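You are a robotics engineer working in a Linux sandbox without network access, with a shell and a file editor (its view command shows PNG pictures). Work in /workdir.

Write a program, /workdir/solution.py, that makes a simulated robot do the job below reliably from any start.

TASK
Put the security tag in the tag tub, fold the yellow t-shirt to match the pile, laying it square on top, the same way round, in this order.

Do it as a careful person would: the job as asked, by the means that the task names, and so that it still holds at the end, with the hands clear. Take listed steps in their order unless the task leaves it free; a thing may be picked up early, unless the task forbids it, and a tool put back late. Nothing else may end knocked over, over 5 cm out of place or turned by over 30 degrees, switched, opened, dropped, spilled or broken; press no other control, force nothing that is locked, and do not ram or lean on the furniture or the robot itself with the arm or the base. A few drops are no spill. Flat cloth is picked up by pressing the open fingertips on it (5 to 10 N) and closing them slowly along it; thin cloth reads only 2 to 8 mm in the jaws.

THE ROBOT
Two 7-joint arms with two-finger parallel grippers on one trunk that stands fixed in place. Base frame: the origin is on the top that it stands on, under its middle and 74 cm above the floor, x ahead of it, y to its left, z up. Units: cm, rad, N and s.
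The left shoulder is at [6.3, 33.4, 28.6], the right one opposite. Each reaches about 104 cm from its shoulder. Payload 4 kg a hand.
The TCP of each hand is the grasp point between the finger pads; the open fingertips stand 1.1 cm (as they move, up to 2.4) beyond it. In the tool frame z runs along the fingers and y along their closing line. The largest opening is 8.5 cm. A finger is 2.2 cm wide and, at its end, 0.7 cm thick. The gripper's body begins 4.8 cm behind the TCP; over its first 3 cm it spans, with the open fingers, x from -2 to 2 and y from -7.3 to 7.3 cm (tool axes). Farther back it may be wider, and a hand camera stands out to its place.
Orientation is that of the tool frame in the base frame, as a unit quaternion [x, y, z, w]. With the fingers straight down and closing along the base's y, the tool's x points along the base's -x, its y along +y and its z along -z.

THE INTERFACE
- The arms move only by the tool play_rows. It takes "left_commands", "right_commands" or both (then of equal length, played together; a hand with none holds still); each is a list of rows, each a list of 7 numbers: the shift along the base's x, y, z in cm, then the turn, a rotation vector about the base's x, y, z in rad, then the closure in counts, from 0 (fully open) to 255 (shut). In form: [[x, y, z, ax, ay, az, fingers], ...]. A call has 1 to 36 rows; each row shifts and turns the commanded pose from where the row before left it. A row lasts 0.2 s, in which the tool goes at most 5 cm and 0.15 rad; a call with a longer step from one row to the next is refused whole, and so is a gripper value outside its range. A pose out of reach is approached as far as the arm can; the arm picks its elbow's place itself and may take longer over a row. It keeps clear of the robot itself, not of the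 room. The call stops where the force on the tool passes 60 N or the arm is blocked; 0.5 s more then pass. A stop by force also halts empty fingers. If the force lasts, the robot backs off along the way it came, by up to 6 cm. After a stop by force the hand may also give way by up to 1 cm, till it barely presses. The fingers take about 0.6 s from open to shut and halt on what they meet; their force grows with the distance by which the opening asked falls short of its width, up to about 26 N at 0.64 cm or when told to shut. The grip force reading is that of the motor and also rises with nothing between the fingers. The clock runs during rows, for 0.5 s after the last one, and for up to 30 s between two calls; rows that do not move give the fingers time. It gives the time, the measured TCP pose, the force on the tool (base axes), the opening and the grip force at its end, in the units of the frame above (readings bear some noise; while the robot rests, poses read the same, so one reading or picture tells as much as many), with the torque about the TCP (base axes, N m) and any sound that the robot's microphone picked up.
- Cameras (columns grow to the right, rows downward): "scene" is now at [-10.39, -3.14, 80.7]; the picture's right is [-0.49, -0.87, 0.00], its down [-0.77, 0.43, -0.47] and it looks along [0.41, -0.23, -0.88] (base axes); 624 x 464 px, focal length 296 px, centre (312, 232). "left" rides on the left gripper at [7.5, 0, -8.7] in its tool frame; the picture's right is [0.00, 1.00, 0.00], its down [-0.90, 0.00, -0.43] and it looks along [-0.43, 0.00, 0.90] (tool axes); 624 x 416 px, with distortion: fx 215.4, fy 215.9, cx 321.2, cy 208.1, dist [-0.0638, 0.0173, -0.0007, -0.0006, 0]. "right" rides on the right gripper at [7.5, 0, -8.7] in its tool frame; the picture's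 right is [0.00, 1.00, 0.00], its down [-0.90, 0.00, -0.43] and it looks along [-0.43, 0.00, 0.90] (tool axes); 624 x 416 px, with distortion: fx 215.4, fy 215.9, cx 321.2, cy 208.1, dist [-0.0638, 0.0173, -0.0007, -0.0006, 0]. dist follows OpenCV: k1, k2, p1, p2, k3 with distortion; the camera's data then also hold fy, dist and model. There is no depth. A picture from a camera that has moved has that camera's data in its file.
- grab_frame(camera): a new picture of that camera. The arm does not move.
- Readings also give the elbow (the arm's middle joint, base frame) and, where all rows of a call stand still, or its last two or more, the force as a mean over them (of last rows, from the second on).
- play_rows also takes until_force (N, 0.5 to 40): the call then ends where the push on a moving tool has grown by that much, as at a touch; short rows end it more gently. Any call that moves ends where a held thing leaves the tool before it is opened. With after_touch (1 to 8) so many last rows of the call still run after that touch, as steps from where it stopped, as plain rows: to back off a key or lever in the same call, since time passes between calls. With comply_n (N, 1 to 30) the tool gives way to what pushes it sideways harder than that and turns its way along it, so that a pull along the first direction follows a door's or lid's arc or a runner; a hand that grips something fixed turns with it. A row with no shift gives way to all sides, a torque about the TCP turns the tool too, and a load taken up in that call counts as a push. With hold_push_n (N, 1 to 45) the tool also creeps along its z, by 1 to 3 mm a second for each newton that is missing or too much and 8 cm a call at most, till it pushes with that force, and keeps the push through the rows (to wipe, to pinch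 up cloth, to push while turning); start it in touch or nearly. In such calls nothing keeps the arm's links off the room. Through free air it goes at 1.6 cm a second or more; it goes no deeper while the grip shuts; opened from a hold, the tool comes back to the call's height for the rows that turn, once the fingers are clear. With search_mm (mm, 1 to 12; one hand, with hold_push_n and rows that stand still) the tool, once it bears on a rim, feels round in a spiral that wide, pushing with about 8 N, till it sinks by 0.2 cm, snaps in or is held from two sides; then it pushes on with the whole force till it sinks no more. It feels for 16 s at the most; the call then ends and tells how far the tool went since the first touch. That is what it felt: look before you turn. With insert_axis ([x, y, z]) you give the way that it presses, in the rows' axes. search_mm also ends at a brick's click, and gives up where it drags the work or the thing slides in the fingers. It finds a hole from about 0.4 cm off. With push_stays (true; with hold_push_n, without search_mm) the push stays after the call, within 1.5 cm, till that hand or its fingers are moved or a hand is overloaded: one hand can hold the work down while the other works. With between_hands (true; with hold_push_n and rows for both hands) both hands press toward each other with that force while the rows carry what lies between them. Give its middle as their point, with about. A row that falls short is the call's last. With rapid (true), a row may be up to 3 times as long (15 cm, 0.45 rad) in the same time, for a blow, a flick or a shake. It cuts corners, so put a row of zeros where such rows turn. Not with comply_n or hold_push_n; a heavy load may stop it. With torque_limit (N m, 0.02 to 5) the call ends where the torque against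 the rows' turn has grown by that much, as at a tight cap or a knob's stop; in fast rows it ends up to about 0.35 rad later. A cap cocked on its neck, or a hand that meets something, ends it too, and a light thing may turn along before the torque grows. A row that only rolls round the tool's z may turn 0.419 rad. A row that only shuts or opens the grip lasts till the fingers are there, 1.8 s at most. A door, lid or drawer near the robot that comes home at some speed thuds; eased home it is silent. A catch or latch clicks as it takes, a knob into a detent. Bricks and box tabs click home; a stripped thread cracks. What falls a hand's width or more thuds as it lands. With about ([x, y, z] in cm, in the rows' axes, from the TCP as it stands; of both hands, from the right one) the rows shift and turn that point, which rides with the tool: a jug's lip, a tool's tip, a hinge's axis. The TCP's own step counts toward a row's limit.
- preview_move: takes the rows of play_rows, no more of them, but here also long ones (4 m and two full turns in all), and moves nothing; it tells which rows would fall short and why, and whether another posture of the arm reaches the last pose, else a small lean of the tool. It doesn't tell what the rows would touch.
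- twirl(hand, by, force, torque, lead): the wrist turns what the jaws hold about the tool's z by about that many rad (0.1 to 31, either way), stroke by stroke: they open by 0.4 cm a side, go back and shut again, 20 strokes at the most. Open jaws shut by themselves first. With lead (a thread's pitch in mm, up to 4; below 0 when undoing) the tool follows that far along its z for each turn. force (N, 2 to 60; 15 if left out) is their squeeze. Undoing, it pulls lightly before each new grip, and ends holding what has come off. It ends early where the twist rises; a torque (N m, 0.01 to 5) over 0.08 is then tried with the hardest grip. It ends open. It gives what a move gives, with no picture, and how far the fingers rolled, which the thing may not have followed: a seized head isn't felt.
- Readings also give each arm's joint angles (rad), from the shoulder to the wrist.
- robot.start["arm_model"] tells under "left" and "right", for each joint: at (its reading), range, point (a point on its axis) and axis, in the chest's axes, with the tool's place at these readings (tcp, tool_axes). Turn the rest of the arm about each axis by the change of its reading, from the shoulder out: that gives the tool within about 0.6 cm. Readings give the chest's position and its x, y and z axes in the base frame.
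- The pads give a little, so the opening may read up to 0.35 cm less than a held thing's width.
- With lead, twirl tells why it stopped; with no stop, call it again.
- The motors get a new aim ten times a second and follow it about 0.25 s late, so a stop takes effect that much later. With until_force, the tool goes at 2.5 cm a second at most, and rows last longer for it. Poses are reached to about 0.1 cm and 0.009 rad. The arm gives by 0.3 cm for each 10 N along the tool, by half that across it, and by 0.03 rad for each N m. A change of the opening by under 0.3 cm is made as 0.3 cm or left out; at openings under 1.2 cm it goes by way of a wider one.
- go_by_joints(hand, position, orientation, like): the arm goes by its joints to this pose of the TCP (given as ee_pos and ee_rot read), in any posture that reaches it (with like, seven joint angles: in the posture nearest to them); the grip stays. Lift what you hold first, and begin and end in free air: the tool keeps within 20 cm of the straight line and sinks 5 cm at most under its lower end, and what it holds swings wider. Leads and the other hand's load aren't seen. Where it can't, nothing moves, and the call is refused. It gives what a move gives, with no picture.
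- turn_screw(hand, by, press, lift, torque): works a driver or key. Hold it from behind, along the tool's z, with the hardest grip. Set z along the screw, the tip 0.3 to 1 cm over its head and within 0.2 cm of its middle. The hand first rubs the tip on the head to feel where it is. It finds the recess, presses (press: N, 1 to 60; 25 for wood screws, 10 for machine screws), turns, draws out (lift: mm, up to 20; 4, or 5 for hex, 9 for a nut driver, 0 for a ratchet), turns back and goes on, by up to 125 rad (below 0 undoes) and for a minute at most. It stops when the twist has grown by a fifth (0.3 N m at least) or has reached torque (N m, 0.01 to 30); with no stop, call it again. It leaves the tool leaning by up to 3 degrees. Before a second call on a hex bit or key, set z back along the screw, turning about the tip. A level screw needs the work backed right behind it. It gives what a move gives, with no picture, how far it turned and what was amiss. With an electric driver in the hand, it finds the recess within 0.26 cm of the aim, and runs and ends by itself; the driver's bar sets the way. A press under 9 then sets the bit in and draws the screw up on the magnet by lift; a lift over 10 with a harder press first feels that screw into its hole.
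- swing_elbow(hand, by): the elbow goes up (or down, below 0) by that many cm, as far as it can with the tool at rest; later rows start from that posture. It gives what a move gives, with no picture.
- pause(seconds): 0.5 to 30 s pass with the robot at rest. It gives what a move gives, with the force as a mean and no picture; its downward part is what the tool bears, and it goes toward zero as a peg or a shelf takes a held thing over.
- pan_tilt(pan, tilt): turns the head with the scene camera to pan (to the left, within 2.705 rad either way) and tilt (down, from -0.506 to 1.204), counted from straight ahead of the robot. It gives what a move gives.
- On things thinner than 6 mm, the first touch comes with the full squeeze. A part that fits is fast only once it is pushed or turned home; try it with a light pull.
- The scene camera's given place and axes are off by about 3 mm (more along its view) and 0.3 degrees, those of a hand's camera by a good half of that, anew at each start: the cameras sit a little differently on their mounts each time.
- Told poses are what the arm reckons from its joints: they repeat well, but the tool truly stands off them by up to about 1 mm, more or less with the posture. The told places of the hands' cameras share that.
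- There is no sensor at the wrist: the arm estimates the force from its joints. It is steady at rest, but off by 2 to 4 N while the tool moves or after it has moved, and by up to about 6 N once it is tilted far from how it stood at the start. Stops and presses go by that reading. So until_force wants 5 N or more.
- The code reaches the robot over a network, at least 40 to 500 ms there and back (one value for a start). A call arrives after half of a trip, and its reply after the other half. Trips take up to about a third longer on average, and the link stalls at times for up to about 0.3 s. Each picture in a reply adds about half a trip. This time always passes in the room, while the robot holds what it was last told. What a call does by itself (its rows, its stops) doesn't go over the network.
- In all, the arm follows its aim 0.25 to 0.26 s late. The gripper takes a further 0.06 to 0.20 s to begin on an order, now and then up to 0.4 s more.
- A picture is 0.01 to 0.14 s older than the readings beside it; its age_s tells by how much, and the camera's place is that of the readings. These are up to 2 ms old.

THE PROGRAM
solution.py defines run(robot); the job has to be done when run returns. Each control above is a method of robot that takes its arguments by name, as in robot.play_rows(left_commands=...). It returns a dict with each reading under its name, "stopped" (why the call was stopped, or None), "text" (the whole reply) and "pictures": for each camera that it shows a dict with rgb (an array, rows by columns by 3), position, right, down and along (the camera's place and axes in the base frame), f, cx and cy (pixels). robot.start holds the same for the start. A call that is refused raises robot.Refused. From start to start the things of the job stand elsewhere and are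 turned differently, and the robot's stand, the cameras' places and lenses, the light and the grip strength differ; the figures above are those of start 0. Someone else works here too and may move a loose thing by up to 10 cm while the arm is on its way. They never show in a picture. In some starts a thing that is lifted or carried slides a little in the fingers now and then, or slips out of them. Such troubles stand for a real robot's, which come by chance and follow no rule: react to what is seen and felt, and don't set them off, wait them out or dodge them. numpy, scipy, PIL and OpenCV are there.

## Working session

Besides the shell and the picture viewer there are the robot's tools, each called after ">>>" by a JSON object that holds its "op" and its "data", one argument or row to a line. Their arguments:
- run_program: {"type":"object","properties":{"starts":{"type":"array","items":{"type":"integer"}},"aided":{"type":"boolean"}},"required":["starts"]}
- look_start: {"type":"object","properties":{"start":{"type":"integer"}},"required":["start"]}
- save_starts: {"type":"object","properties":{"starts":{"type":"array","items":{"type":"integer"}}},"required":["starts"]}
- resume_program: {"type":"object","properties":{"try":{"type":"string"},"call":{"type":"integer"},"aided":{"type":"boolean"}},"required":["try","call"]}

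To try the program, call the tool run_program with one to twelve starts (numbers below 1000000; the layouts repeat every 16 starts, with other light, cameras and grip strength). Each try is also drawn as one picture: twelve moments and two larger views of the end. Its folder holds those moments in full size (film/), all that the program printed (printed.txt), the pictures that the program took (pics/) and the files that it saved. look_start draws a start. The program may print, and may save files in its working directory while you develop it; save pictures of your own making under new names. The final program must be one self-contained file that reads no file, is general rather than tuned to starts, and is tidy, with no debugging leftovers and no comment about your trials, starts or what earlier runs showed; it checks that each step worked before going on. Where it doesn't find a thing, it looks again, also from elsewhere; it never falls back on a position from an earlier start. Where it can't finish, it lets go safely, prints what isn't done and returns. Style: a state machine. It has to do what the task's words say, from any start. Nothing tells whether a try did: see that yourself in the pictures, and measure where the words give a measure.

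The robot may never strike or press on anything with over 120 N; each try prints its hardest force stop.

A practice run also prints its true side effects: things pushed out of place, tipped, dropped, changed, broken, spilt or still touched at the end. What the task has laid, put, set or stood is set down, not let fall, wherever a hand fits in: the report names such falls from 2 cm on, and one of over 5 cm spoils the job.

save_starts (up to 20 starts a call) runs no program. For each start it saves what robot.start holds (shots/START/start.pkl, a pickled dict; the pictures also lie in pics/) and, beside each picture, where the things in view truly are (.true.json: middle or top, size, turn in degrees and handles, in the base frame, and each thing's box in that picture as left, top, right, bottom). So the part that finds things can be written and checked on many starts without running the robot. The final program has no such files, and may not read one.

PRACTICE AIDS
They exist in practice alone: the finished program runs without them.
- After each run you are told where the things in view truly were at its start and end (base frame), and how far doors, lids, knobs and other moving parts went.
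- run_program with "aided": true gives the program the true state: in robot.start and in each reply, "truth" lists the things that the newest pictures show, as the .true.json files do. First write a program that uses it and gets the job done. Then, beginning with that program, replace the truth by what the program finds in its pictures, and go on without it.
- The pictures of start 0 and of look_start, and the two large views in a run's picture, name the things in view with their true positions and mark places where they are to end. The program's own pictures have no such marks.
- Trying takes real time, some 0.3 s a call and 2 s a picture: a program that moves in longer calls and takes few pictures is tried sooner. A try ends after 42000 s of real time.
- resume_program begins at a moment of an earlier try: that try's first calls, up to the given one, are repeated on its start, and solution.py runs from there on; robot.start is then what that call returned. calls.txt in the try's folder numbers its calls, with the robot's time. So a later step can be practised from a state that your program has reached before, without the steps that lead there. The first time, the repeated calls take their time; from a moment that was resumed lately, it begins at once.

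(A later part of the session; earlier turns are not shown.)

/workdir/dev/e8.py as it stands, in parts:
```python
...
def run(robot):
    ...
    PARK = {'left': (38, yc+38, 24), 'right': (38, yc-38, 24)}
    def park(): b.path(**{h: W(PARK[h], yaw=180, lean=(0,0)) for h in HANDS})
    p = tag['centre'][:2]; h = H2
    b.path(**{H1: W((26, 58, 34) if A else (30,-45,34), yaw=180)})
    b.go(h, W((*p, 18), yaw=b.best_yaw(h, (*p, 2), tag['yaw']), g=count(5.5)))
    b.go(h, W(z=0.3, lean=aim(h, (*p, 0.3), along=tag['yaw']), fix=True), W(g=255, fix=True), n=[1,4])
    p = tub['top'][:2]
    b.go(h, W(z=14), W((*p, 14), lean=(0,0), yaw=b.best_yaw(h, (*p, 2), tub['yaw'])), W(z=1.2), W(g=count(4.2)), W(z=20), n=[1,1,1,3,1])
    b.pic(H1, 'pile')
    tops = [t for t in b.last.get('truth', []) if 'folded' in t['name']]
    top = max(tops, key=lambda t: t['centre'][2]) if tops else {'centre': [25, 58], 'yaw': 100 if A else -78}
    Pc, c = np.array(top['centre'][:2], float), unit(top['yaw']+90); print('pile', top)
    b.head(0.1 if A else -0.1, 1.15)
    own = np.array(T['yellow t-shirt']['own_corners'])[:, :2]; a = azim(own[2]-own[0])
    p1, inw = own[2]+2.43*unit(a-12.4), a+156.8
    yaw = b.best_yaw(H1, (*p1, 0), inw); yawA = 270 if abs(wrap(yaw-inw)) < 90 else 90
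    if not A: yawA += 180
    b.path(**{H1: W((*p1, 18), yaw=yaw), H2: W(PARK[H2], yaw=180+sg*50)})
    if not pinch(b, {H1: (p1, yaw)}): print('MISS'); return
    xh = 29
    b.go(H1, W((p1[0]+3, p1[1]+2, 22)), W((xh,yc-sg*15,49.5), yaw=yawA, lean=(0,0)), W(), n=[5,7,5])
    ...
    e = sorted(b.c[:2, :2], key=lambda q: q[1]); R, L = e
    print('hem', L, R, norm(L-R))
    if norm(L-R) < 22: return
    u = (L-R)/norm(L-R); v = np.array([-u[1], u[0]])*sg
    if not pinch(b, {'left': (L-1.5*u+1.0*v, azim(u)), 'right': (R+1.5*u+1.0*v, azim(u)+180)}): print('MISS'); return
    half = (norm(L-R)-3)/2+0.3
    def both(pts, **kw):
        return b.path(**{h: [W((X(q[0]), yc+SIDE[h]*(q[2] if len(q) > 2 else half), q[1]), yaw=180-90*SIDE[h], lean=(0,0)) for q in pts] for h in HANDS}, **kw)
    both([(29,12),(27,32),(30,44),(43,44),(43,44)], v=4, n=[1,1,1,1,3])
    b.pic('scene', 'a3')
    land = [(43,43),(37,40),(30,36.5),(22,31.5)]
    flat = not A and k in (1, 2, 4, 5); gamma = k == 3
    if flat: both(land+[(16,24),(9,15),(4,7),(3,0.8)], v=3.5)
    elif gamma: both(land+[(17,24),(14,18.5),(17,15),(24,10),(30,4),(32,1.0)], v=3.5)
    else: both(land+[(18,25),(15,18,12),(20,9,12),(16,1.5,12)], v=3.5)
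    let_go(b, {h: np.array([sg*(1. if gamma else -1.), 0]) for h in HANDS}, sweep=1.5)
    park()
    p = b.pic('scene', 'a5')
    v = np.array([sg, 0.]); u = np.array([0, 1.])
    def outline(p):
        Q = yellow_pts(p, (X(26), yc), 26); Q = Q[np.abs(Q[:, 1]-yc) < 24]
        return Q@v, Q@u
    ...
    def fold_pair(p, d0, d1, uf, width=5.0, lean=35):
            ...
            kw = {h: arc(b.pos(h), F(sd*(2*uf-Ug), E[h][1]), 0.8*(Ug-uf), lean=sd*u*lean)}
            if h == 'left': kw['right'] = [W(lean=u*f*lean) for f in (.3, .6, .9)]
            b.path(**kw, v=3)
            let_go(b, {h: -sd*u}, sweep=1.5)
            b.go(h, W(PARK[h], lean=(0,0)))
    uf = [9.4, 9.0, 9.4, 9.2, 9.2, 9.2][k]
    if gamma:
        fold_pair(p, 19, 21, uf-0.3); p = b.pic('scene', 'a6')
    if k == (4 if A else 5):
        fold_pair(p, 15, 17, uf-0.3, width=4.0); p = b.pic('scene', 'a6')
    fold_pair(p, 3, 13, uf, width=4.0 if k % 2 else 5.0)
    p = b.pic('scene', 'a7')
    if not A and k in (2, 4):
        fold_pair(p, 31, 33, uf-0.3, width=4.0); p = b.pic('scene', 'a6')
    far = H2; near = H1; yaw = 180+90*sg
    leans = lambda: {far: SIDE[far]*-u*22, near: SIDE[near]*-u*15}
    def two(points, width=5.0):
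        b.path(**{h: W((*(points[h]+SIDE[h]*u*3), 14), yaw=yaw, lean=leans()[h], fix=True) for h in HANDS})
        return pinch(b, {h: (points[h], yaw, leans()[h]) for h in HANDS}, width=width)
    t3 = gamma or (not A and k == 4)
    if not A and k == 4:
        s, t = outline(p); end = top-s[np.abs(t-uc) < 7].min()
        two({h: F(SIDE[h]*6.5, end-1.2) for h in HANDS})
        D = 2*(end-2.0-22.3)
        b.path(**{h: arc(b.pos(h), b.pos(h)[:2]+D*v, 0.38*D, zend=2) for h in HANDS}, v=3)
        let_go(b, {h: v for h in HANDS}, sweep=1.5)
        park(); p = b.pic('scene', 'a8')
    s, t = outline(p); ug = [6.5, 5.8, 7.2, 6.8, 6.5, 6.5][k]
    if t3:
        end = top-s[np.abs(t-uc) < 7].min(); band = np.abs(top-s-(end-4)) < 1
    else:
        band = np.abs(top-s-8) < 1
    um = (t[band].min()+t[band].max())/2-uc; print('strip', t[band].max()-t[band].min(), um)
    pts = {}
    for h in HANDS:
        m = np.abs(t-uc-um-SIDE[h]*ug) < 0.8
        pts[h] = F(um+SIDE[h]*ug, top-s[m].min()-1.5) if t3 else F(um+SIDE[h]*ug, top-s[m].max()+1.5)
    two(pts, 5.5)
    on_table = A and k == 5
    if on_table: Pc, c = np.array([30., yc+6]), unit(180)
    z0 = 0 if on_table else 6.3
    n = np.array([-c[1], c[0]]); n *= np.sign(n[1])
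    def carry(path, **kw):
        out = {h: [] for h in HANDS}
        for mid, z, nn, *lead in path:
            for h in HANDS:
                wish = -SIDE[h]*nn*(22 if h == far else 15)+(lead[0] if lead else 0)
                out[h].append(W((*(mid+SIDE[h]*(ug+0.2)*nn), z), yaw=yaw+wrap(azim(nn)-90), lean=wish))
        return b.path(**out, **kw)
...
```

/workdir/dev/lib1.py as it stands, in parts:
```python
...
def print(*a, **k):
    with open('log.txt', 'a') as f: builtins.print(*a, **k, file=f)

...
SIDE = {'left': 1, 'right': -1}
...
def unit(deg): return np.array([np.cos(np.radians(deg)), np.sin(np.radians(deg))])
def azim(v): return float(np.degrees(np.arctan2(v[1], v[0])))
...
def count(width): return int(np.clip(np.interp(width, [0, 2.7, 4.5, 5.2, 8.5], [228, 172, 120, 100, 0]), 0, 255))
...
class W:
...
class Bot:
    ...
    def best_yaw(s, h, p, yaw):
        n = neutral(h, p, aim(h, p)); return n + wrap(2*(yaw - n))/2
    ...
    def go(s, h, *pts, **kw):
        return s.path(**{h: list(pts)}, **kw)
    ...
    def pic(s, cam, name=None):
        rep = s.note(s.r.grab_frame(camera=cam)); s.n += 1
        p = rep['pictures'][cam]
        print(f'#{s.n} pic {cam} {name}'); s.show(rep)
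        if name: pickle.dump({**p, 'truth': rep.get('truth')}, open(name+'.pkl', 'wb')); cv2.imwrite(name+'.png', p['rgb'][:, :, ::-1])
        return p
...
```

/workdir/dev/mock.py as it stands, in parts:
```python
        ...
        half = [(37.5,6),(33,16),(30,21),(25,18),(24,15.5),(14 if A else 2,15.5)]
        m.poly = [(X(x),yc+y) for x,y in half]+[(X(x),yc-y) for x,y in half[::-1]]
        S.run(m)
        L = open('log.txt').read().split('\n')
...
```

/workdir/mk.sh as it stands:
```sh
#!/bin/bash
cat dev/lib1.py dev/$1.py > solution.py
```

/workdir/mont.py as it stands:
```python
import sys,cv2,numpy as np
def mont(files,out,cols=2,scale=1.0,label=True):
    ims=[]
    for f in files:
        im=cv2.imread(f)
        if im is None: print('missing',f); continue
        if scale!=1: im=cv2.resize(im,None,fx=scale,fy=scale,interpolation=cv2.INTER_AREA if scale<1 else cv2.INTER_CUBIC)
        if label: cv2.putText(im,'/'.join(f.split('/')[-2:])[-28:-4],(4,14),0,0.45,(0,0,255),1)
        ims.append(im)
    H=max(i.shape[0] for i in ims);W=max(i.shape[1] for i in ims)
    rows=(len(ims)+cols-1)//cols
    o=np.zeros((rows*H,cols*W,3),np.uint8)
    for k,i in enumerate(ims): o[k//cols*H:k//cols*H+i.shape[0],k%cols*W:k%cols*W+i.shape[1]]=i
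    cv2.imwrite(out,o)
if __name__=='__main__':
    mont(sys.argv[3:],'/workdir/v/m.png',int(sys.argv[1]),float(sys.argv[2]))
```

View /workdir/start0/pics/000_scene.png

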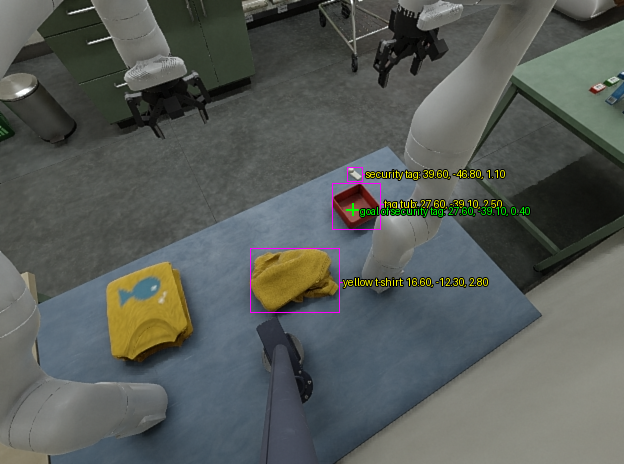

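```bash
cd /workdir; python3 mont.py 3 0.7 runs/010_start46/a0.png runs/010_start46/a1.png runs/010_start46/a2.png runs/010_start46/a3.png runs/010_start46/a5.png runs/010_start46/a5h.png runs/010_start46/a6.png runs/010_start46/a7h.png runs/010_start46/a8h.png; cat cam.py
```

```text
import numpy as np, cv2
def project(p,P):
    P=np.asarray(P,float); d=P-np.asarray(p['position'])
    z=d@np.asarray(p['along']); z=np.where(z>1e-3,z,1e-3)
    x=d@np.asarray(p['right'])/z; y=d@np.asarray(p['down'])/z
    if 'dist' in p:
        k1,k2,p1,p2,k3=p['dist']; r=x*x+y*y; g=1+k1*r+k2*r*r+k3*r**3
        x,y=x*g+2*p1*x*y+p2*(r+2*x*x), y*g+p1*(r+2*y*y)+2*p2*x*y
    return np.stack([p['cx']+p['f']*x,p['cy']+p.get('fy',p['f'])*y],-1)
def ortho(p,x0,x1,y0,y1,s,z=0):
    xs=x1-(np.arange(int((x1-x0)*s))+.5)/s; ys=y1-(np.arange(int((y1-y0)*s))+.5)/s
    X,Y=np.meshgrid(xs,ys,indexing='ij')
    uv=project(p,np.stack([X,Y,np.full_like(X,z)],-1)).astype(np.float32)-0.5
    return cv2.remap(p['rgb'],uv[...,0],uv[...,1],cv2.INTER_CUBIC)
def grid(im,x0,x1,y0,y1,s,step=10):
    im=np.ascontiguousarray(im)
    for x in range(int(np.ceil(x0/step))*step,int(x1)+1,step):
        for y in range(int(np.ceil(y0/step))*step,int(y1)+1,step):
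            cv2.drawMarker(im,(int((y1-y)*s),int((x1-x)*s)),(255,0,0) if (x==0 or y==0) else (255,255,255),cv2.MARKER_CROSS,5,1)
    return im
```

View /workdir/v/m.png

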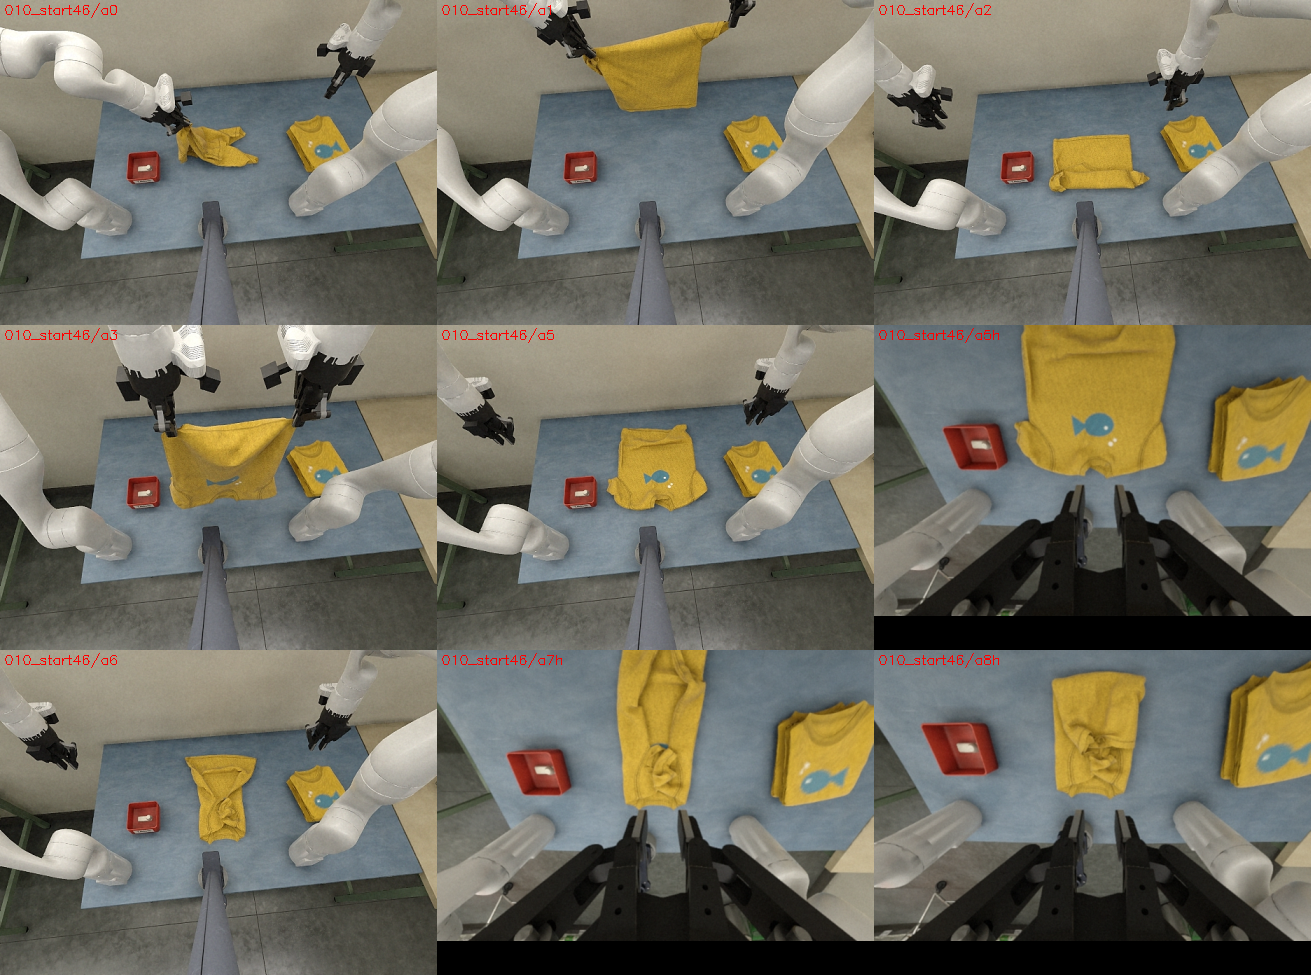

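```bash
cd /workdir; python3 - <<'E'
s=open('dev/e8.py').read()
s=s.replace("""    b.pic(H1, 'pile')
    tops = [t for t in b.last.get('truth', []) if 'folded' in t['name']]
    top = max(tops, key=lambda t: t['centre'][2]) if tops else {'centre': [25, 58], 'yaw': 100 if A else -78}
    Pc, c = np.array(top['centre'][:2], float), unit(top['yaw']+90); print('pile', top)
""","""    def pile(name):
        b.pic(H1, name)
        tops = [t for t in b.last.get('truth') or [] if 'folded' in t['name']]
        for t in tops: print('   box', t['centre'], t['yaw'])
        top = max(tops, key=lambda t: t['centre'][2]) if tops else {'centre': [25, 58] if A else [28.7, -44.5], 'yaw': 100 if A else -78}
        return np.array(top['centre'][:2], float), unit(top['yaw']+90)
    def push(h, Pc, d, dist):
        p0 = Pc-d*15.5; yaw = b.best_yaw(h, (*p0, 0), azim(d))
        b.go(h, W((*p0, 20), yaw=yaw, lean=d*18, g=count(7.5)), W(z=0.1))
        b.go(h, W(d=(*(d*(dist+3)), 0)), v=1.5)
        b.go(h, W(d=(*(-d*3), 0)), W(z=22), W((*(Pc+d*dist), 34), yaw=180, lean=(0,0)))
    Pc, c = pile('pile')
    if A and k in (1, 4):
        push(H1, Pc, -c, 5); Pc, c = pile('pile2')
""")
s=s.replace("leans = lambda: {far: SIDE[far]*-u*22, near: SIDE[near]*-u*15}","leans = lambda: {far: SIDE[far]*-u*34, near: SIDE[near]*-u*10}")
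s=s.replace("(22 if h == far else 15)","(34 if h == far else 10)")
s=s.replace("np.array([30., yc+6])","np.array([30., yc-6])")
s+="""    if not on_table and k in (0, 1, 4):
        b.pic('scene', 'b1')
        push(near, Pc, c*sg, 7); pile('b2')
"""
open('dev/e8.py','w').write(s)
E
./mk.sh e8; python3 dev/mock.py 12 28 60 108 156 172 14 30 62 110 142 190 2>&1 | grep -v '#1 ' | grep -v LEAN | cut -c1-190 | head -70
```

```text
===== 12 variant True 0 t 128
   YAW left 147 | #10 t=34.4 rows=35 real=0 l [29.0, -3.0, 49.5] [270.0, 0.0, 0.0] w0.3
===== 28 variant True 1 t 136
   YAW left 147 | #14 t=41.3 rows=35 real=0 l [29.0, -3.0, 49.5] [270.0, 0.0, 0.0] w0.3
===== 60 variant True 2 t 121
   YAW left 147 | #10 t=34.4 rows=35 real=0 l [29.0, -3.0, 49.5] [270.0, 0.0, 0.0] w0.3
===== 108 variant True 3 t 137
   YAW left 147 | #10 t=34.4 rows=35 real=0 l [29.0, -3.0, 49.5] [270.0, 0.0, 0.0] w0.3
   CLEARANCE 1.5 | #30 t=84.6 rows=7 real=0 l [22.5, 12.4, 8.5] [180.0, -0.0, 35.0] w5
   CLEARANCE 0.1 | #46 t=119.2 rows=6 real=0 l [20.2, 18.6, 1.1] [270.0, 0.0, 14.0] w5 r [20.3, 5.1, 1.4] [270.0, -0.0, 27.0] w5
   YAW left 148 | #46 t=119.2 rows=6 real=0 l [20.2, 18.6, 1.1] [270.0, 0.0, 14.0] w5 r [20.3, 5.1, 1.4] [270.0, -0.0, 27.0] w5
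   CLEARANCE 0.1 | #47 t=121.5 rows=9 real=0 l [20.2, 18.5, 0.3] [270.0, 0.0, 14.0] w0.3 r [20.3, 4.9, 0.6] [270.0, -0.0, 27.0] w0.3
   YAW left 148 | #47 t=121.5 rows=9 real=0 l [20.2, 18.5, 0.3] [270.0, 0.0, 14.0] w0.3 r [20.3, 4.9, 0.6] [270.0, -0.0, 27.0] w0.3
   CLEARANCE 1.2 | #48 t=124.0 rows=10 real=0 l [32.2, 18.7, 30.0] [270.0, 0.0, -10.0] w0.3 r [32.3, 4.7, 30.0] [270.0, -0.0, 34.0] w0.3
===== 156 variant True 4 t 151
   YAW left 147 | #14 t=37.7 rows=35 real=0 l [29.0, -3.0, 49.5] [270.0, 0.0, 0.0] w0.3
===== 172 variant True 5 t 116
   YAW left 147 | #10 t=30.8 rows=35 real=0 l [29.0, -3.0, 49.5] [270.0, 0.0, 0.0] w0.3
   CLEARANCE -3.0 | #44 t=109.9 rows=12 real=0 l [20.7, 12.7, 1.8] [270.0, 20.0, 10.0] w0.3 r [20.7, -0.7, 1.8] [270.0, 18.0, 10.0] w0.3
   YAW left 173 | #44 t=109.9 rows=12 real=0 l [20.7, 12.7, 1.8] [270.0, 20.0, 10.0] w0.3 r [20.7, -0.7, 1.8] [270.0, 18.0, 10.0] w0.3
   CLEARANCE -3.0 | #45 t=111.8 rows=7 real=0 l [17.8, 12.7, 9.3] [270.0, 18.0, 6.0] w5 r [17.8, -0.7, 9.3] [270.0, 18.0, 14.0] w5
   YAW left 176 | #45 t=111.8 rows=7 real=0 l [17.8, 12.7, 9.3] [270.0, 18.0, 6.0] w5 r [17.8, -0.7, 9.3] [270.0, 18.0, 14.0] w5
   CLEARANCE 0.0 | #46 t=115.7 rows=17 real=0 l [30.0, 6.0, 32.0] [180.0, 0.0, 0.0] w5 r [38.0, -26.0, 24.0] [180.0, 0.0, 0.0] w5
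===== 14 variant False 0 t 125
   YAW right -152 | #10 t=31.6 rows=30 real=0 r [29.0, 8.0, 49.5] [90.0, 4.0, 4.0] w0.3
   CLEARANCE -1.3 | #37 t=96.2 rows=4 real=0 l [20.3, -0.8, 1.2] [90.0, 0.0, -20.0] w5 r [20.3, -13.7, 0.9] [90.0, 0.0, -5.0] w5
   YAW right -147 | #37 t=96.2 rows=4 real=0 l [20.3, -0.8, 1.2] [90.0, 0.0, -20.0] w5 r [20.3, -13.7, 0.9] [90.0, 0.0, -5.0] w5
   CLEARANCE -1.3 | #38 t=98.5 rows=9 real=0 l [20.3, -0.6, 0.4] [90.0, 0.0, -20.0] w0.3 r [20.3, -13.6, 0.2] [90.0, 0.0, -5.0] w0.3
   YAW right -147 | #38 t=98.5 rows=9 real=0 l [20.3, -0.6, 0.4] [90.0, 0.0, -20.0] w0.3 r [20.3, -13.6, 0.2] [90.0, 0.0, -5.0] w0.3
   CLEARANCE 0.3 | #39 t=102.6 rows=18 real=0 l [32.3, -0.4, 47.0] [90.0, 0.0, -34.0] w0.3 r [32.3, -13.8, 47.0] [90.0, 0.0, 10.0] w0.3
===== 30 variant False 1 t 125
   YAW right -152 | #10 t=31.6 rows=30 real=0 r [29.0, 8.0, 49.5] [90.0, 4.0, 4.0] w0.3
   CLEARANCE -2.0 | #37 t=96.4 rows=4 real=0 l [20.2, -1.5, 1.2] [90.0, -0.0, -21.0] w5 r [20.3, -12.9, 0.9] [90.0, -0.0, -3.0] w5
   YAW right -147 | #37 t=96.4 rows=4 real=0 l [20.2, -1.5, 1.2] [90.0, -0.0, -21.0] w5 r [20.3, -12.9, 0.9] [90.0, -0.0, -3.0] w5
   CLEARANCE -2.0 | #38 t=98.7 rows=9 real=0 l [20.2, -1.3, 0.5] [90.0, -0.0, -21.0] w0.3 r [20.3, -12.9, 0.1] [90.0, -0.0, -3.0] w0.3
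   YAW right -147 | #38 t=98.7 rows=9 real=0 l [20.2, -1.3, 0.5] [90.0, -0.0, -21.0] w0.3 r [20.3, -12.9, 0.1] [90.0, -0.0, -3.0] w0.3
   CLEARANCE -0.6 | #39 t=102.8 rows=18 real=0 l [32.2, -1.1, 47.0] [90.0, -0.0, -34.0] w0.3 r [32.3, -13.1, 47.0] [90.0, -0.0, 10.0] w0.3
===== 62 variant False 2 t 137
   YAW right -152 | #10 t=31.6 rows=30 real=0 r [29.0, 8.0, 49.5] [90.0, 4.0, 4.0] w0.3
   CLEARANCE -0.3 | #46 t=114.8 rows=4 real=0 l [20.7, -0.0, 1.2] [90.0, -0.0, -19.0] w5 r [20.8, -14.4, 0.9] [90.0, 0.0, -5.0] w5
   YAW right -146 | #46 t=114.8 rows=4 real=0 l [20.7, -0.0, 1.2] [90.0, -0.0, -19.0] w5 r [20.8, -14.4, 0.9] [90.0, 0.0, -5.0] w5
   CLEARANCE -0.3 | #47 t=117.1 rows=9 real=0 l [20.7, 0.1, 0.4] [90.0, -0.0, -19.0] w0.3 r [20.8, -14.3, 0.2] [90.0, 0.0, -5.0] w0.3
   YAW right -146 | #47 t=117.1 rows=9 real=0 l [20.7, 0.1, 0.4] [90.0, -0.0, -19.0] w0.3 r [20.8, -14.3, 0.2] [90.0, 0.0, -5.0] w0.3
   CLEARANCE 1.5 | #48 t=121.2 rows=18 real=0 l [32.7, 0.3, 47.0] [90.0, -0.0, -34.0] w0.3 r [32.8, -14.5, 47.0] [90.0, 0.0, 10.0] w0.3
===== 110 variant False 3 t 133
   YAW right -152 | #10 t=31.8 rows=30 real=0 r [29.0, 8.0, 49.5] [90.0, 4.0, 4.0] w0.3
===== 142 variant False 4 t 154
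   YAW right -152 | #10 t=31.6 rows=30 real=0 r [29.0, 8.0, 49.5] [90.0, 4.0, 4.0] w0.3
===== 190 variant False 5 t 137
   YAW right -152 | #10 t=31.8 rows=30 real=0 r [29.0, 8.0, 49.5] [90.0, 4.0, 4.0] w0.3
   CLEARANCE -1.3 | #46 t=115.0 rows=4 real=0 l [20.2, -0.8, 1.2] [90.0, -0.0, -20.0] w5 r [20.3, -13.7, 0.9] [90.0, 0.0, -5.0] w5
   YAW right -147 | #46 t=115.0 rows=4 real=0 l [20.2, -0.8, 1.2] [90.0, -0.0, -20.0] w5 r [20.3, -13.7, 0.9] [90.0, 0.0, -5.0] w5
   CLEARANCE -1.3 | #47 t=117.3 rows=9 real=0 l [20.2, -0.6, 0.4] [90.0, -0.0, -20.0] w0.3 r [20.3, -13.6, 0.2] [90.0, 0.0, -5.0] w0.3
   YAW right -147 | #47 t=117.3 rows=9 real=0 l [20.2, -0.6, 0.4] [90.0, -0.0, -20.0] w0.3 r [20.3, -13.6, 0.2] [90.0, 0.0, -5.0] w0.3
   CLEARANCE 0.3 | #48 t=121.4 rows=18 real=0 l [32.2, -0.4, 47.0] [90.0, -0.0, -34.0] w0.3 r [32.3, -13.8, 47.0] [90.0, 0.0, 10.0] w0.3
```

```bash
cd /workdir; python3 - <<'E'
s=open('dev/e8.py').read()
s=s.replace("""    both([(29,12),(27,32)""","""    flat = not A and k == 4; gamma = k == 3
    if not A and not flat: X = lambda x: 61.5-x
    both([(29,12),(27,32)""")
s=s.replace("    flat = not A and k in (1, 2, 4, 5); gamma = k == 3\n","")
s=s.replace("if not A and k in (2, 4):\n        fold_pair(p, 31","if flat:\n        fold_pair(p, 31")
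s=s.replace("    if k == (4 if A else 5):\n        fold_pair(p, 15, 17","    if k == 5:\n        fold_pair(p, 15, 17")
s=s.replace("on_table = A and k == 5","on_table = False")
s=s.replace("0.38*D, zend=2)","0.38*D, zend=2, lean=v*35, base=leans()[h])")
open('dev/e8.py','w').write(s)
m=open('dev/mock.py').read()
m=m.replace("m.poly = [(X(x),yc+y)","X0 = X\n        if not A: X = (lambda x: 61.5-x) if k != 142 else (lambda x: 52-x)\n        m.poly = [(X(x),yc+y)")
m=m.replace("        S.run(m)","        X = X0; S.run(m)")
open('dev/mock.py','w').write(m)
E
./mk.sh e8; python3 dev/mock.py 12 28 60 108 156 172 14 30 62 110 142 190 2>&1 | grep -v '#1 ' | grep -v LEAN | grep -v "YAW.* -\?14[0-9]" | cut -c1-190 | head -70
```

```text
===== 12 variant True 0 t 128
===== 28 variant True 1 t 136
===== 60 variant True 2 t 121
===== 108 variant True 3 t 137
   CLEARANCE 1.5 | #30 t=84.6 rows=7 real=0 l [22.5, 12.4, 8.5] [180.0, -0.0, 35.0] w5
   CLEARANCE 0.1 | #46 t=119.2 rows=6 real=0 l [20.2, 18.6, 1.1] [270.0, 0.0, 14.0] w5 r [20.3, 5.1, 1.4] [270.0, -0.0, 27.0] w5
   CLEARANCE 0.1 | #47 t=121.5 rows=9 real=0 l [20.2, 18.5, 0.3] [270.0, 0.0, 14.0] w0.3 r [20.3, 4.9, 0.6] [270.0, -0.0, 27.0] w0.3
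   CLEARANCE 1.2 | #48 t=124.0 rows=10 real=0 l [32.2, 18.7, 30.0] [270.0, 0.0, -10.0] w0.3 r [32.3, 4.7, 30.0] [270.0, -0.0, 34.0] w0.3
===== 156 variant True 4 t 133
===== 172 variant True 5 t 137
===== 14 variant False 0 t 125
   YAW right -152 | #10 t=31.6 rows=30 real=0 r [29.0, 8.0, 49.5] [90.0, 4.0, 4.0] w0.3
===== 30 variant False 1 t 125
   YAW right -152 | #10 t=31.6 rows=30 real=0 r [29.0, 8.0, 49.5] [90.0, 4.0, 4.0] w0.3
   CLEARANCE 0.7 | #37 t=96.6 rows=4 real=0 l [25.2, -1.5, 1.4] [90.0, -0.0, -28.0] w5 r [25.2, -12.9, 0.9] [90.0, 0.0, 4.0] w5
   CLEARANCE 0.7 | #38 t=98.9 rows=9 real=0 l [25.2, -1.3, 0.6] [90.0, -0.0, -28.0] w0.3 r [25.2, -12.9, 0.1] [90.0, 0.0, 4.0] w0.3
===== 62 variant False 2 t 118
   YAW right -152 | #10 t=31.6 rows=30 real=0 r [29.0, 8.0, 49.5] [90.0, 4.0, 4.0] w0.3
===== 110 variant False 3 t 133
   YAW right -152 | #10 t=31.8 rows=30 real=0 r [29.0, 8.0, 49.5] [90.0, 4.0, 4.0] w0.3
===== 142 variant False 4 t 155
   YAW right -152 | #10 t=31.6 rows=30 real=0 r [29.0, 8.0, 49.5] [90.0, 4.0, 4.0] w0.3
===== 190 variant False 5 t 137
   YAW right -152 | #10 t=31.8 rows=30 real=0 r [29.0, 8.0, 49.5] [90.0, 4.0, 4.0] w0.3
```

>>> {"op": "run_program", "data": {
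  "starts": [12,28,60,108,156,172,14,30,62,110,142,190],
  "aided": true
}}

```text
start 12: the program ran to its end; ended at 62 s after 18 calls; force stops 0; side effects: none; picture: runs/012_start12/film.png
truly, at the start (base frame, cm): security tag middle [33.0, -29.1, 1.1], turned 70.0 degrees; tag tub top [22.8, -21.4, 0.4], turned 9.0 degrees; yellow t-shirt middle [23.5, 4.7, 2.8], its own corners (two of the hem, then the upper outer ends) [[16.8, 8.5, 0.2], [26.4, 7.8, 0.1], [19.3, -3.0, 0.1], [19.6, 1.6, 3.7]], the middle of its top edge [20.8, 1.1, 2.9], 22% lying open
truly, at the end (base frame, cm): security tag middle [22.9, -21.4, 1.5], turned 8.0 degrees; tag tub top [22.8, -21.4, 0.4], turned 9.0 degrees; yellow t-shirt middle [22.6, 7.7, 1.9], its own corners (two of the hem, then the upper outer ends) [[26.8, -9.8, 0.5], [31.7, 9.6, 1.3], [24.6, 28.3, 0.1], [24.9, -7.2, 0.1]], the middle of its top edge [22.2, 5.2, 4.8], 25% lying open; folded yellow t-shirt middle [25.3, 58.6, 5.2], turned 101.0 degrees; tag tub middle [22.8, -21.4, 2.5], turned 9.0 degrees; folded yellow t-shirt middle [24.7, 58.7, 3.1], turned 102.0 degrees; folded yellow t-shirt middle [24.2, 58.0, 1.0], turned 100.0 degrees

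start 28: the program ran to its end; ended at 70 s after 22 calls; force stops 0; side effects: none; picture: runs/012_start28/film.png
truly, at the start (base frame, cm): security tag middle [33.0, -29.1, 1.1], turned 70.0 degrees; tag tub top [22.8, -21.4, 0.4], turned 9.0 degrees; yellow t-shirt middle [23.5, 4.7, 2.8], its own corners (two of the hem, then the upper outer ends) [[16.8, 8.5, 0.2], [26.4, 7.8, 0.1], [19.3, -3.0, 0.1], [19.6, 1.6, 3.7]], the middle of its top edge [20.8, 1.1, 2.9], 22% lying open
truly, at the end (base frame, cm): security tag middle [23.1, -21.4, 1.5], turned 8.0 degrees; tag tub top [22.8, -21.4, 0.4], turned 9.0 degrees; yellow t-shirt middle [22.0, 7.8, 1.8], its own corners (two of the hem, then the upper outer ends) [[24.4, -8.1, 0.2], [31.4, 9.7, 1.1], [23.4, 26.7, 0.6], [20.7, -3.4, 3.1]], the middle of its top edge [22.7, 4.2, 6.1], 29% lying open; folded yellow t-shirt middle [30.2, 59.1, 5.2], turned 98.0 degrees; tag tub middle [22.8, -21.4, 2.5], turned 9.0 degrees; folded yellow t-shirt middle [29.6, 59.2, 3.1], turned 100.0 degrees; folded yellow t-shirt middle [29.2, 58.5, 1.0], turned 97.0 degrees

start 60: the program ran to its end; ended at 65 s after 18 calls; force stops 0; side effects: none; picture: runs/012_start60/film.png
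truly, at the start (base frame, cm): security tag middle [33.0, -29.1, 1.1], turned 70.0 degrees; tag tub top [22.8, -21.4, 0.4], turned 9.0 degrees; yellow t-shirt middle [23.5, 4.7, 2.8], its own corners (two of the hem, then the upper outer ends) [[16.8, 8.5, 0.2], [26.4, 7.8, 0.1], [19.3, -3.0, 0.1], [19.6, 1.6, 3.7]], the middle of its top edge [20.8, 1.1, 2.9], 22% lying open
truly, at the end (base frame, cm): security tag middle [23.1, -21.5, 1.5], turned 9.0 degrees; tag tub top [22.8, -21.4, 0.4], turned 9.0 degrees; yellow t-shirt middle [22.6, 7.8, 1.8], its own corners (two of the hem, then the upper outer ends) [[27.1, -6.1, 0.9], [28.8, 6.6, 0.2], [22.1, 25.7, 1.1], [31.6, -7.3, 0.1]], the middle of its top edge [19.5, 12.1, 0.2], 26% lying open; folded yellow t-shirt middle [25.3, 58.6, 5.2], turned 101.0 degrees; tag tub middle [22.8, -21.4, 2.5], turned 9.0 degrees; folded yellow t-shirt middle [24.7, 58.7, 3.1], turned 102.0 degrees; folded yellow t-shirt middle [24.2, 58.0, 1.0], turned 100.0 degrees

start 108: the program ran to its end; ended at 61 s after 18 calls; force stops 0; side effects: none; picture: runs/012_start108/film.png
truly, at the start (base frame, cm): security tag middle [33.0, -29.1, 1.1], turned 70.0 degrees; tag tub top [22.8, -21.4, 0.4], turned 9.0 degrees; yellow t-shirt middle [23.5, 4.7, 2.8], its own corners (two of the hem, then the upper outer ends) [[16.8, 8.5, 0.2], [26.4, 7.8, 0.1], [19.3, -3.0, 0.1], [19.6, 1.6, 3.7]], the middle of its top edge [20.8, 1.1, 2.9], 22% lying open; tag tub middle [22.8, -21.4, 2.5], turned 9.0 degrees
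truly, at the end (base frame, cm): security tag middle [22.8, -21.5, 1.5], turned 7.0 degrees; tag tub top [22.8, -21.4, 0.4], turned 9.0 degrees; yellow t-shirt middle [39.7, 29.6, -0.2], its own corners (two of the hem, then the upper outer ends) [[50.2, 33.3, -15.4], [46.9, 24.5, -1.0], [25.1, 28.9, 2.2], [38.6, 38.2, 1.7]], the middle of its top edge [42.2, 25.8, 0.2], 25% lying open; folded yellow t-shirt middle [25.3, 58.6, 5.2], turned 101.0 degrees; tag tub middle [22.8, -21.4, 2.5], turned 9.0 degrees; folded yellow t-shirt middle [24.7, 58.7, 3.1], turned 102.0 degrees; folded yellow t-shirt middle [24.2, 58.0, 1.0], turned 100.0 degrees

start 156: the program ran to its end; ended at 69 s after 22 calls; force stops 0; side effects: none; picture: runs/012_start156/film.png
truly, at the start (base frame, cm): security tag middle [33.0, -29.1, 1.1], turned 70.0 degrees; tag tub top [22.8, -21.4, 0.4], turned 9.0 degrees; yellow t-shirt middle [23.5, 4.7, 2.8], its own corners (two of the hem, then the upper outer ends) [[16.8, 8.5, 0.2], [26.4, 7.8, 0.1], [19.3, -3.0, 0.1], [19.6, 1.6, 3.7]], the middle of its top edge [20.8, 1.1, 2.9], 22% lying open; tag tub middle [22.8, -21.4, 2.5], turned 9.0 degrees
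truly, at the end (base frame, cm): security tag middle [22.7, -21.5, 1.5], turned 10.0 degrees; tag tub top [22.8, -21.4, 0.4], turned 9.0 degrees; yellow t-shirt middle [38.3, 30.3, 1.8], its own corners (two of the hem, then the upper outer ends) [[37.4, 16.0, 0.2], [48.1, 26.2, 2.3], [26.0, 30.1, 3.3], [38.6, 29.2, 0.1]], the middle of its top edge [40.5, 30.0, 2.6], 25% lying open; tag tub middle [22.8, -21.4, 2.5], turned 9.0 degrees; folded yellow t-shirt middle [25.3, 58.6, 5.2], turned 101.0 degrees; folded yellow t-shirt middle [24.7, 58.7, 3.1], turned 102.0 degrees; folded yellow t-shirt middle [24.2, 58.0, 1.0], turned 100.0 degrees

start 172: the program ran to its end; ended at 60 s after 18 calls; force stops 0; side effects: none; picture: runs/012_start172/film.png
truly, at the start (base frame, cm): security tag middle [33.0, -29.1, 1.1], turned 70.0 degrees; tag tub top [22.8, -21.4, 0.4], turned 9.0 degrees; yellow t-shirt middle [23.5, 4.7, 2.8], its own corners (two of the hem, then the upper outer ends) [[16.8, 8.5, 0.2], [26.4, 7.8, 0.1], [19.3, -3.0, 0.1], [19.6, 1.6, 3.7]], the middle of its top edge [20.8, 1.1, 2.9], 22% lying open; tag tub middle [22.8, -21.4, 2.5], turned 9.0 degrees
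truly, at the end (base frame, cm): security tag middle [22.9, -21.5, 1.5], turned 9.0 degrees; tag tub top [22.8, -21.4, 0.4], turned 9.0 degrees; yellow t-shirt middle [37.9, 30.7, 1.7], its own corners (two of the hem, then the upper outer ends) [[38.3, 15.7, 0.2], [47.5, 31.1, 3.4], [23.0, 28.3, 2.7], [38.6, 30.3, 0.1]], the middle of its top edge [39.5, 30.9, 1.7], 27% lying open; tag tub middle [22.8, -21.4, 2.5], turned 9.0 degrees; folded yellow t-shirt middle [25.3, 58.6, 5.2], turned 101.0 degrees; folded yellow t-shirt middle [24.7, 58.7, 3.1], turned 102.0 degrees; folded yellow t-shirt middle [24.2, 58.0, 1.0], turned 100.0 degrees

start 14: the program ran to its end; ended at 158 s after 52 calls; force stops 0; side effects: kid pile was pushed out of place; picture: runs/012_start14/film.png
truly, at the start (base frame, cm): security tag middle [12.3, 15.7, 1.1], turned 179.0 degrees; tag tub top [24.9, 24.1, 0.4], turned -90.0 degrees; yellow t-shirt middle [19.3, -6.1, 2.8], its own corners (two of the hem, then the upper outer ends) [[24.4, -12.0, 0.2], [15.6, -8.1, 0.1], [25.8, -0.3, 0.1], [24.1, -4.5, 3.6]], the middle of its top edge [23.1, -3.7, 2.9], 22% lying open; tag tub middle [24.9, 24.1, 2.5], turned -90.0 degrees
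truly, at the end (base frame, cm): security tag middle [24.7, 23.8, 1.5], turned 90.0 degrees; tag tub top [25.0, 24.2, 0.4], turned -90.0 degrees; yellow t-shirt middle [23.0, -47.2, 7.6], its own corners (two of the hem, then the upper outer ends) [[32.3, -36.3, 4.2], [32.2, -56.4, 4.7], [23.0, -52.5, 8.3], [17.3, -43.2, 6.8]], the middle of its top edge [33.1, -44.5, 8.7], 31% lying open; tag tub middle [25.0, 24.2, 2.5], turned -90.0 degrees; folded yellow t-shirt middle [22.3, -46.5, 5.2], turned -82.0 degrees; folded yellow t-shirt middle [22.7, -47.6, 3.1], turned -81.0 degrees; folded yellow t-shirt middle [23.2, -46.7, 1.0], turned -83.0 degrees

start 30: the program ran to its end; ended at 140 s after 52 calls; force stops 0; side effects: kid pile was pushed out of place; kid tee is still touched; picture: runs/012_start30/film.png
truly, at the start (base frame, cm): security tag middle [12.3, 15.7, 1.1], turned 179.0 degrees; tag tub top [24.9, 24.1, 0.4], turned -90.0 degrees; yellow t-shirt middle [19.3, -6.1, 2.8], its own corners (two of the hem, then the upper outer ends) [[24.4, -12.0, 0.2], [15.6, -8.1, 0.1], [25.8, -0.3, 0.1], [24.1, -4.5, 3.6]], the middle of its top edge [23.1, -3.7, 2.9], 22% lying open; tag tub middle [24.9, 24.1, 2.5], turned -90.0 degrees
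truly, at the end (base frame, cm): security tag middle [25.0, 24.2, 1.5], turned 88.0 degrees; tag tub top [25.0, 24.5, 0.4], turned -90.0 degrees; yellow t-shirt middle [22.0, -45.5, 5.9], its own corners (two of the hem, then the upper outer ends) [[32.2, -35.2, 0.5], [31.4, -54.6, 3.1], [24.4, -56.0, 6.9], [15.4, -29.3, 1.5]], the middle of its top edge [33.0, -41.3, 8.1], 39% lying open; tag tub middle [25.0, 24.5, 2.5], turned -90.0 degrees; folded yellow t-shirt middle [21.2, -46.9, 5.2], turned -81.0 degrees

start 62: the program ran to its end; ended at 137 s after 47 calls; force stops 0; side effects: none; picture: runs/012_start62/film.png
truly, at the start (base frame, cm): security tag middle [12.3, 15.7, 1.1], turned 179.0 degrees; tag tub top [24.9, 24.1, 0.4], turned -90.0 degrees; yellow t-shirt middle [19.3, -6.1, 2.8], its own corners (two of the hem, then the upper outer ends) [[24.4, -12.0, 0.2], [15.6, -8.1, 0.1], [25.8, -0.3, 0.1], [24.1, -4.5, 3.6]], the middle of its top edge [23.1, -3.6, 2.9], 22% lying open; tag tub middle [24.9, 24.1, 2.5], turned -90.0 degrees
truly, at the end (base frame, cm): security tag middle [25.1, 24.5, 1.5], turned 92.0 degrees; tag tub top [25.1, 24.3, 0.4], turned -90.0 degrees; yellow t-shirt middle [29.4, -44.4, 7.7], its own corners (two of the hem, then the upper outer ends) [[36.0, -37.8, 6.4], [41.1, -52.0, 5.7], [29.0, -55.8, 6.7], [33.4, -42.0, 6.9]], the middle of its top edge [40.8, -44.9, 7.0], 32% lying open; tag tub middle [25.1, 24.3, 2.5], turned -90.0 degrees; folded yellow t-shirt middle [28.6, -44.7, 5.2], turned -78.0 degrees; folded yellow t-shirt middle [29.8, -43.9, 1.0], turned -80.0 degrees

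start 110: the program ran to its end; ended at 163 s after 54 calls; force stops 0; side effects: none; picture: runs/012_start110/film.png
truly, at the start (base frame, cm): security tag middle [12.3, 15.7, 1.1], turned 179.0 degrees; tag tub top [24.9, 24.1, 0.4], turned -90.0 degrees; yellow t-shirt middle [19.3, -6.1, 2.8], its own corners (two of the hem, then the upper outer ends) [[24.4, -12.0, 0.2], [15.6, -8.1, 0.1], [25.8, -0.3, 0.1], [24.1, -4.5, 3.6]], the middle of its top edge [23.1, -3.7, 2.9], 22% lying open; tag tub middle [24.9, 24.1, 2.5], turned -90.0 degrees
truly, at the end (base frame, cm): security tag middle [25.2, 24.3, 1.5], turned 92.0 degrees; tag tub top [25.3, 24.2, 0.4], turned -90.0 degrees; yellow t-shirt middle [25.7, -43.1, 8.4], its own corners (two of the hem, then the upper outer ends) [[27.0, -41.8, 6.4], [30.1, -46.2, 7.4], [21.0, -57.1, 6.0], [26.3, -34.7, 5.2]], the middle of its top edge [34.7, -41.8, 6.5], 25% lying open; folded yellow t-shirt middle [28.7, -44.5, 5.2], turned -78.0 degrees; folded yellow t-shirt middle [29.3, -44.6, 3.1], turned -77.0 degrees; folded yellow t-shirt middle [29.8, -43.9, 1.0], turned -80.0 degrees

start 142: the program ran to its end; ended at 195 s after 66 calls; force stops 0; side effects: kid pile was pushed out of place; kid tee is still touched; picture: runs/012_start142/film.png
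truly, at the start (base frame, cm): security tag middle [12.3, 15.7, 1.1], turned 179.0 degrees; tag tub top [24.9, 24.1, 0.4], turned -90.0 degrees; yellow t-shirt middle [19.3, -6.1, 2.8], its own corners (two of the hem, then the upper outer ends) [[24.4, -12.0, 0.2], [15.6, -8.1, 0.1], [25.8, -0.3, 0.1], [24.1, -4.5, 3.6]], the middle of its top edge [23.1, -3.6, 2.9], 22% lying open; tag tub middle [24.9, 24.1, 2.5], turned -90.0 degrees
truly, at the end (base frame, cm): security tag middle [25.5, 23.9, 1.5], turned 91.0 degrees; tag tub top [25.5, 24.2, 0.4], turned -89.0 degrees; yellow t-shirt middle [19.6, -44.8, 7.4], its own corners (two of the hem, then the upper outer ends) [[25.9, -37.4, 6.4], [24.3, -55.7, 4.4], [26.1, -43.9, 6.3], [21.4, -35.4, 5.6]], the middle of its top edge [31.5, -38.7, 4.8], 34% lying open; folded yellow t-shirt middle [20.5, -46.6, 5.2], turned -86.0 degrees; folded yellow t-shirt middle [22.5, -46.6, 3.1], turned -76.0 degrees

start 190: the program ran to its end; ended at 57 s after 18 calls; force stops 0; side effects: none; picture: runs/012_start190/film.png
truly, at the start (base frame, cm): security tag middle [12.3, 15.7, 1.1], turned 179.0 degrees; tag tub top [24.9, 24.1, 0.4], turned -90.0 degrees; yellow t-shirt middle [19.3, -6.1, 2.8], its own corners (two of the hem, then the upper outer ends) [[24.4, -12.0, 0.2], [15.6, -8.1, 0.1], [25.8, -0.3, 0.1], [24.1, -4.5, 3.6]], the middle of its top edge [23.1, -3.7, 2.9], 22% lying open; tag tub middle [24.9, 24.1, 2.5], turned -90.0 degrees
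truly, at the end (base frame, cm): security tag middle [24.9, 24.3, 1.5], turned 92.0 degrees; tag tub top [25.0, 24.2, 0.4], turned -90.0 degrees; yellow t-shirt middle [24.5, -24.1, 1.7], its own corners (two of the hem, then the upper outer ends) [[21.5, -17.4, 0.2], [16.1, -26.4, 5.0], [38.6, -24.3, 2.1], [28.7, -24.3, 0.1]], the middle of its top edge [20.9, -19.6, 0.3], 26% lying open; folded yellow t-shirt middle [28.7, -44.5, 5.2], turned -78.0 degrees; folded yellow t-shirt middle [29.3, -44.6, 3.1], turned -77.0 degrees; folded yellow t-shirt middle [29.8, -43.9, 1.0], turned -80.0 degrees; tag tub middle [25.0, 24.2, 2.5], turned -90.0 degrees
```

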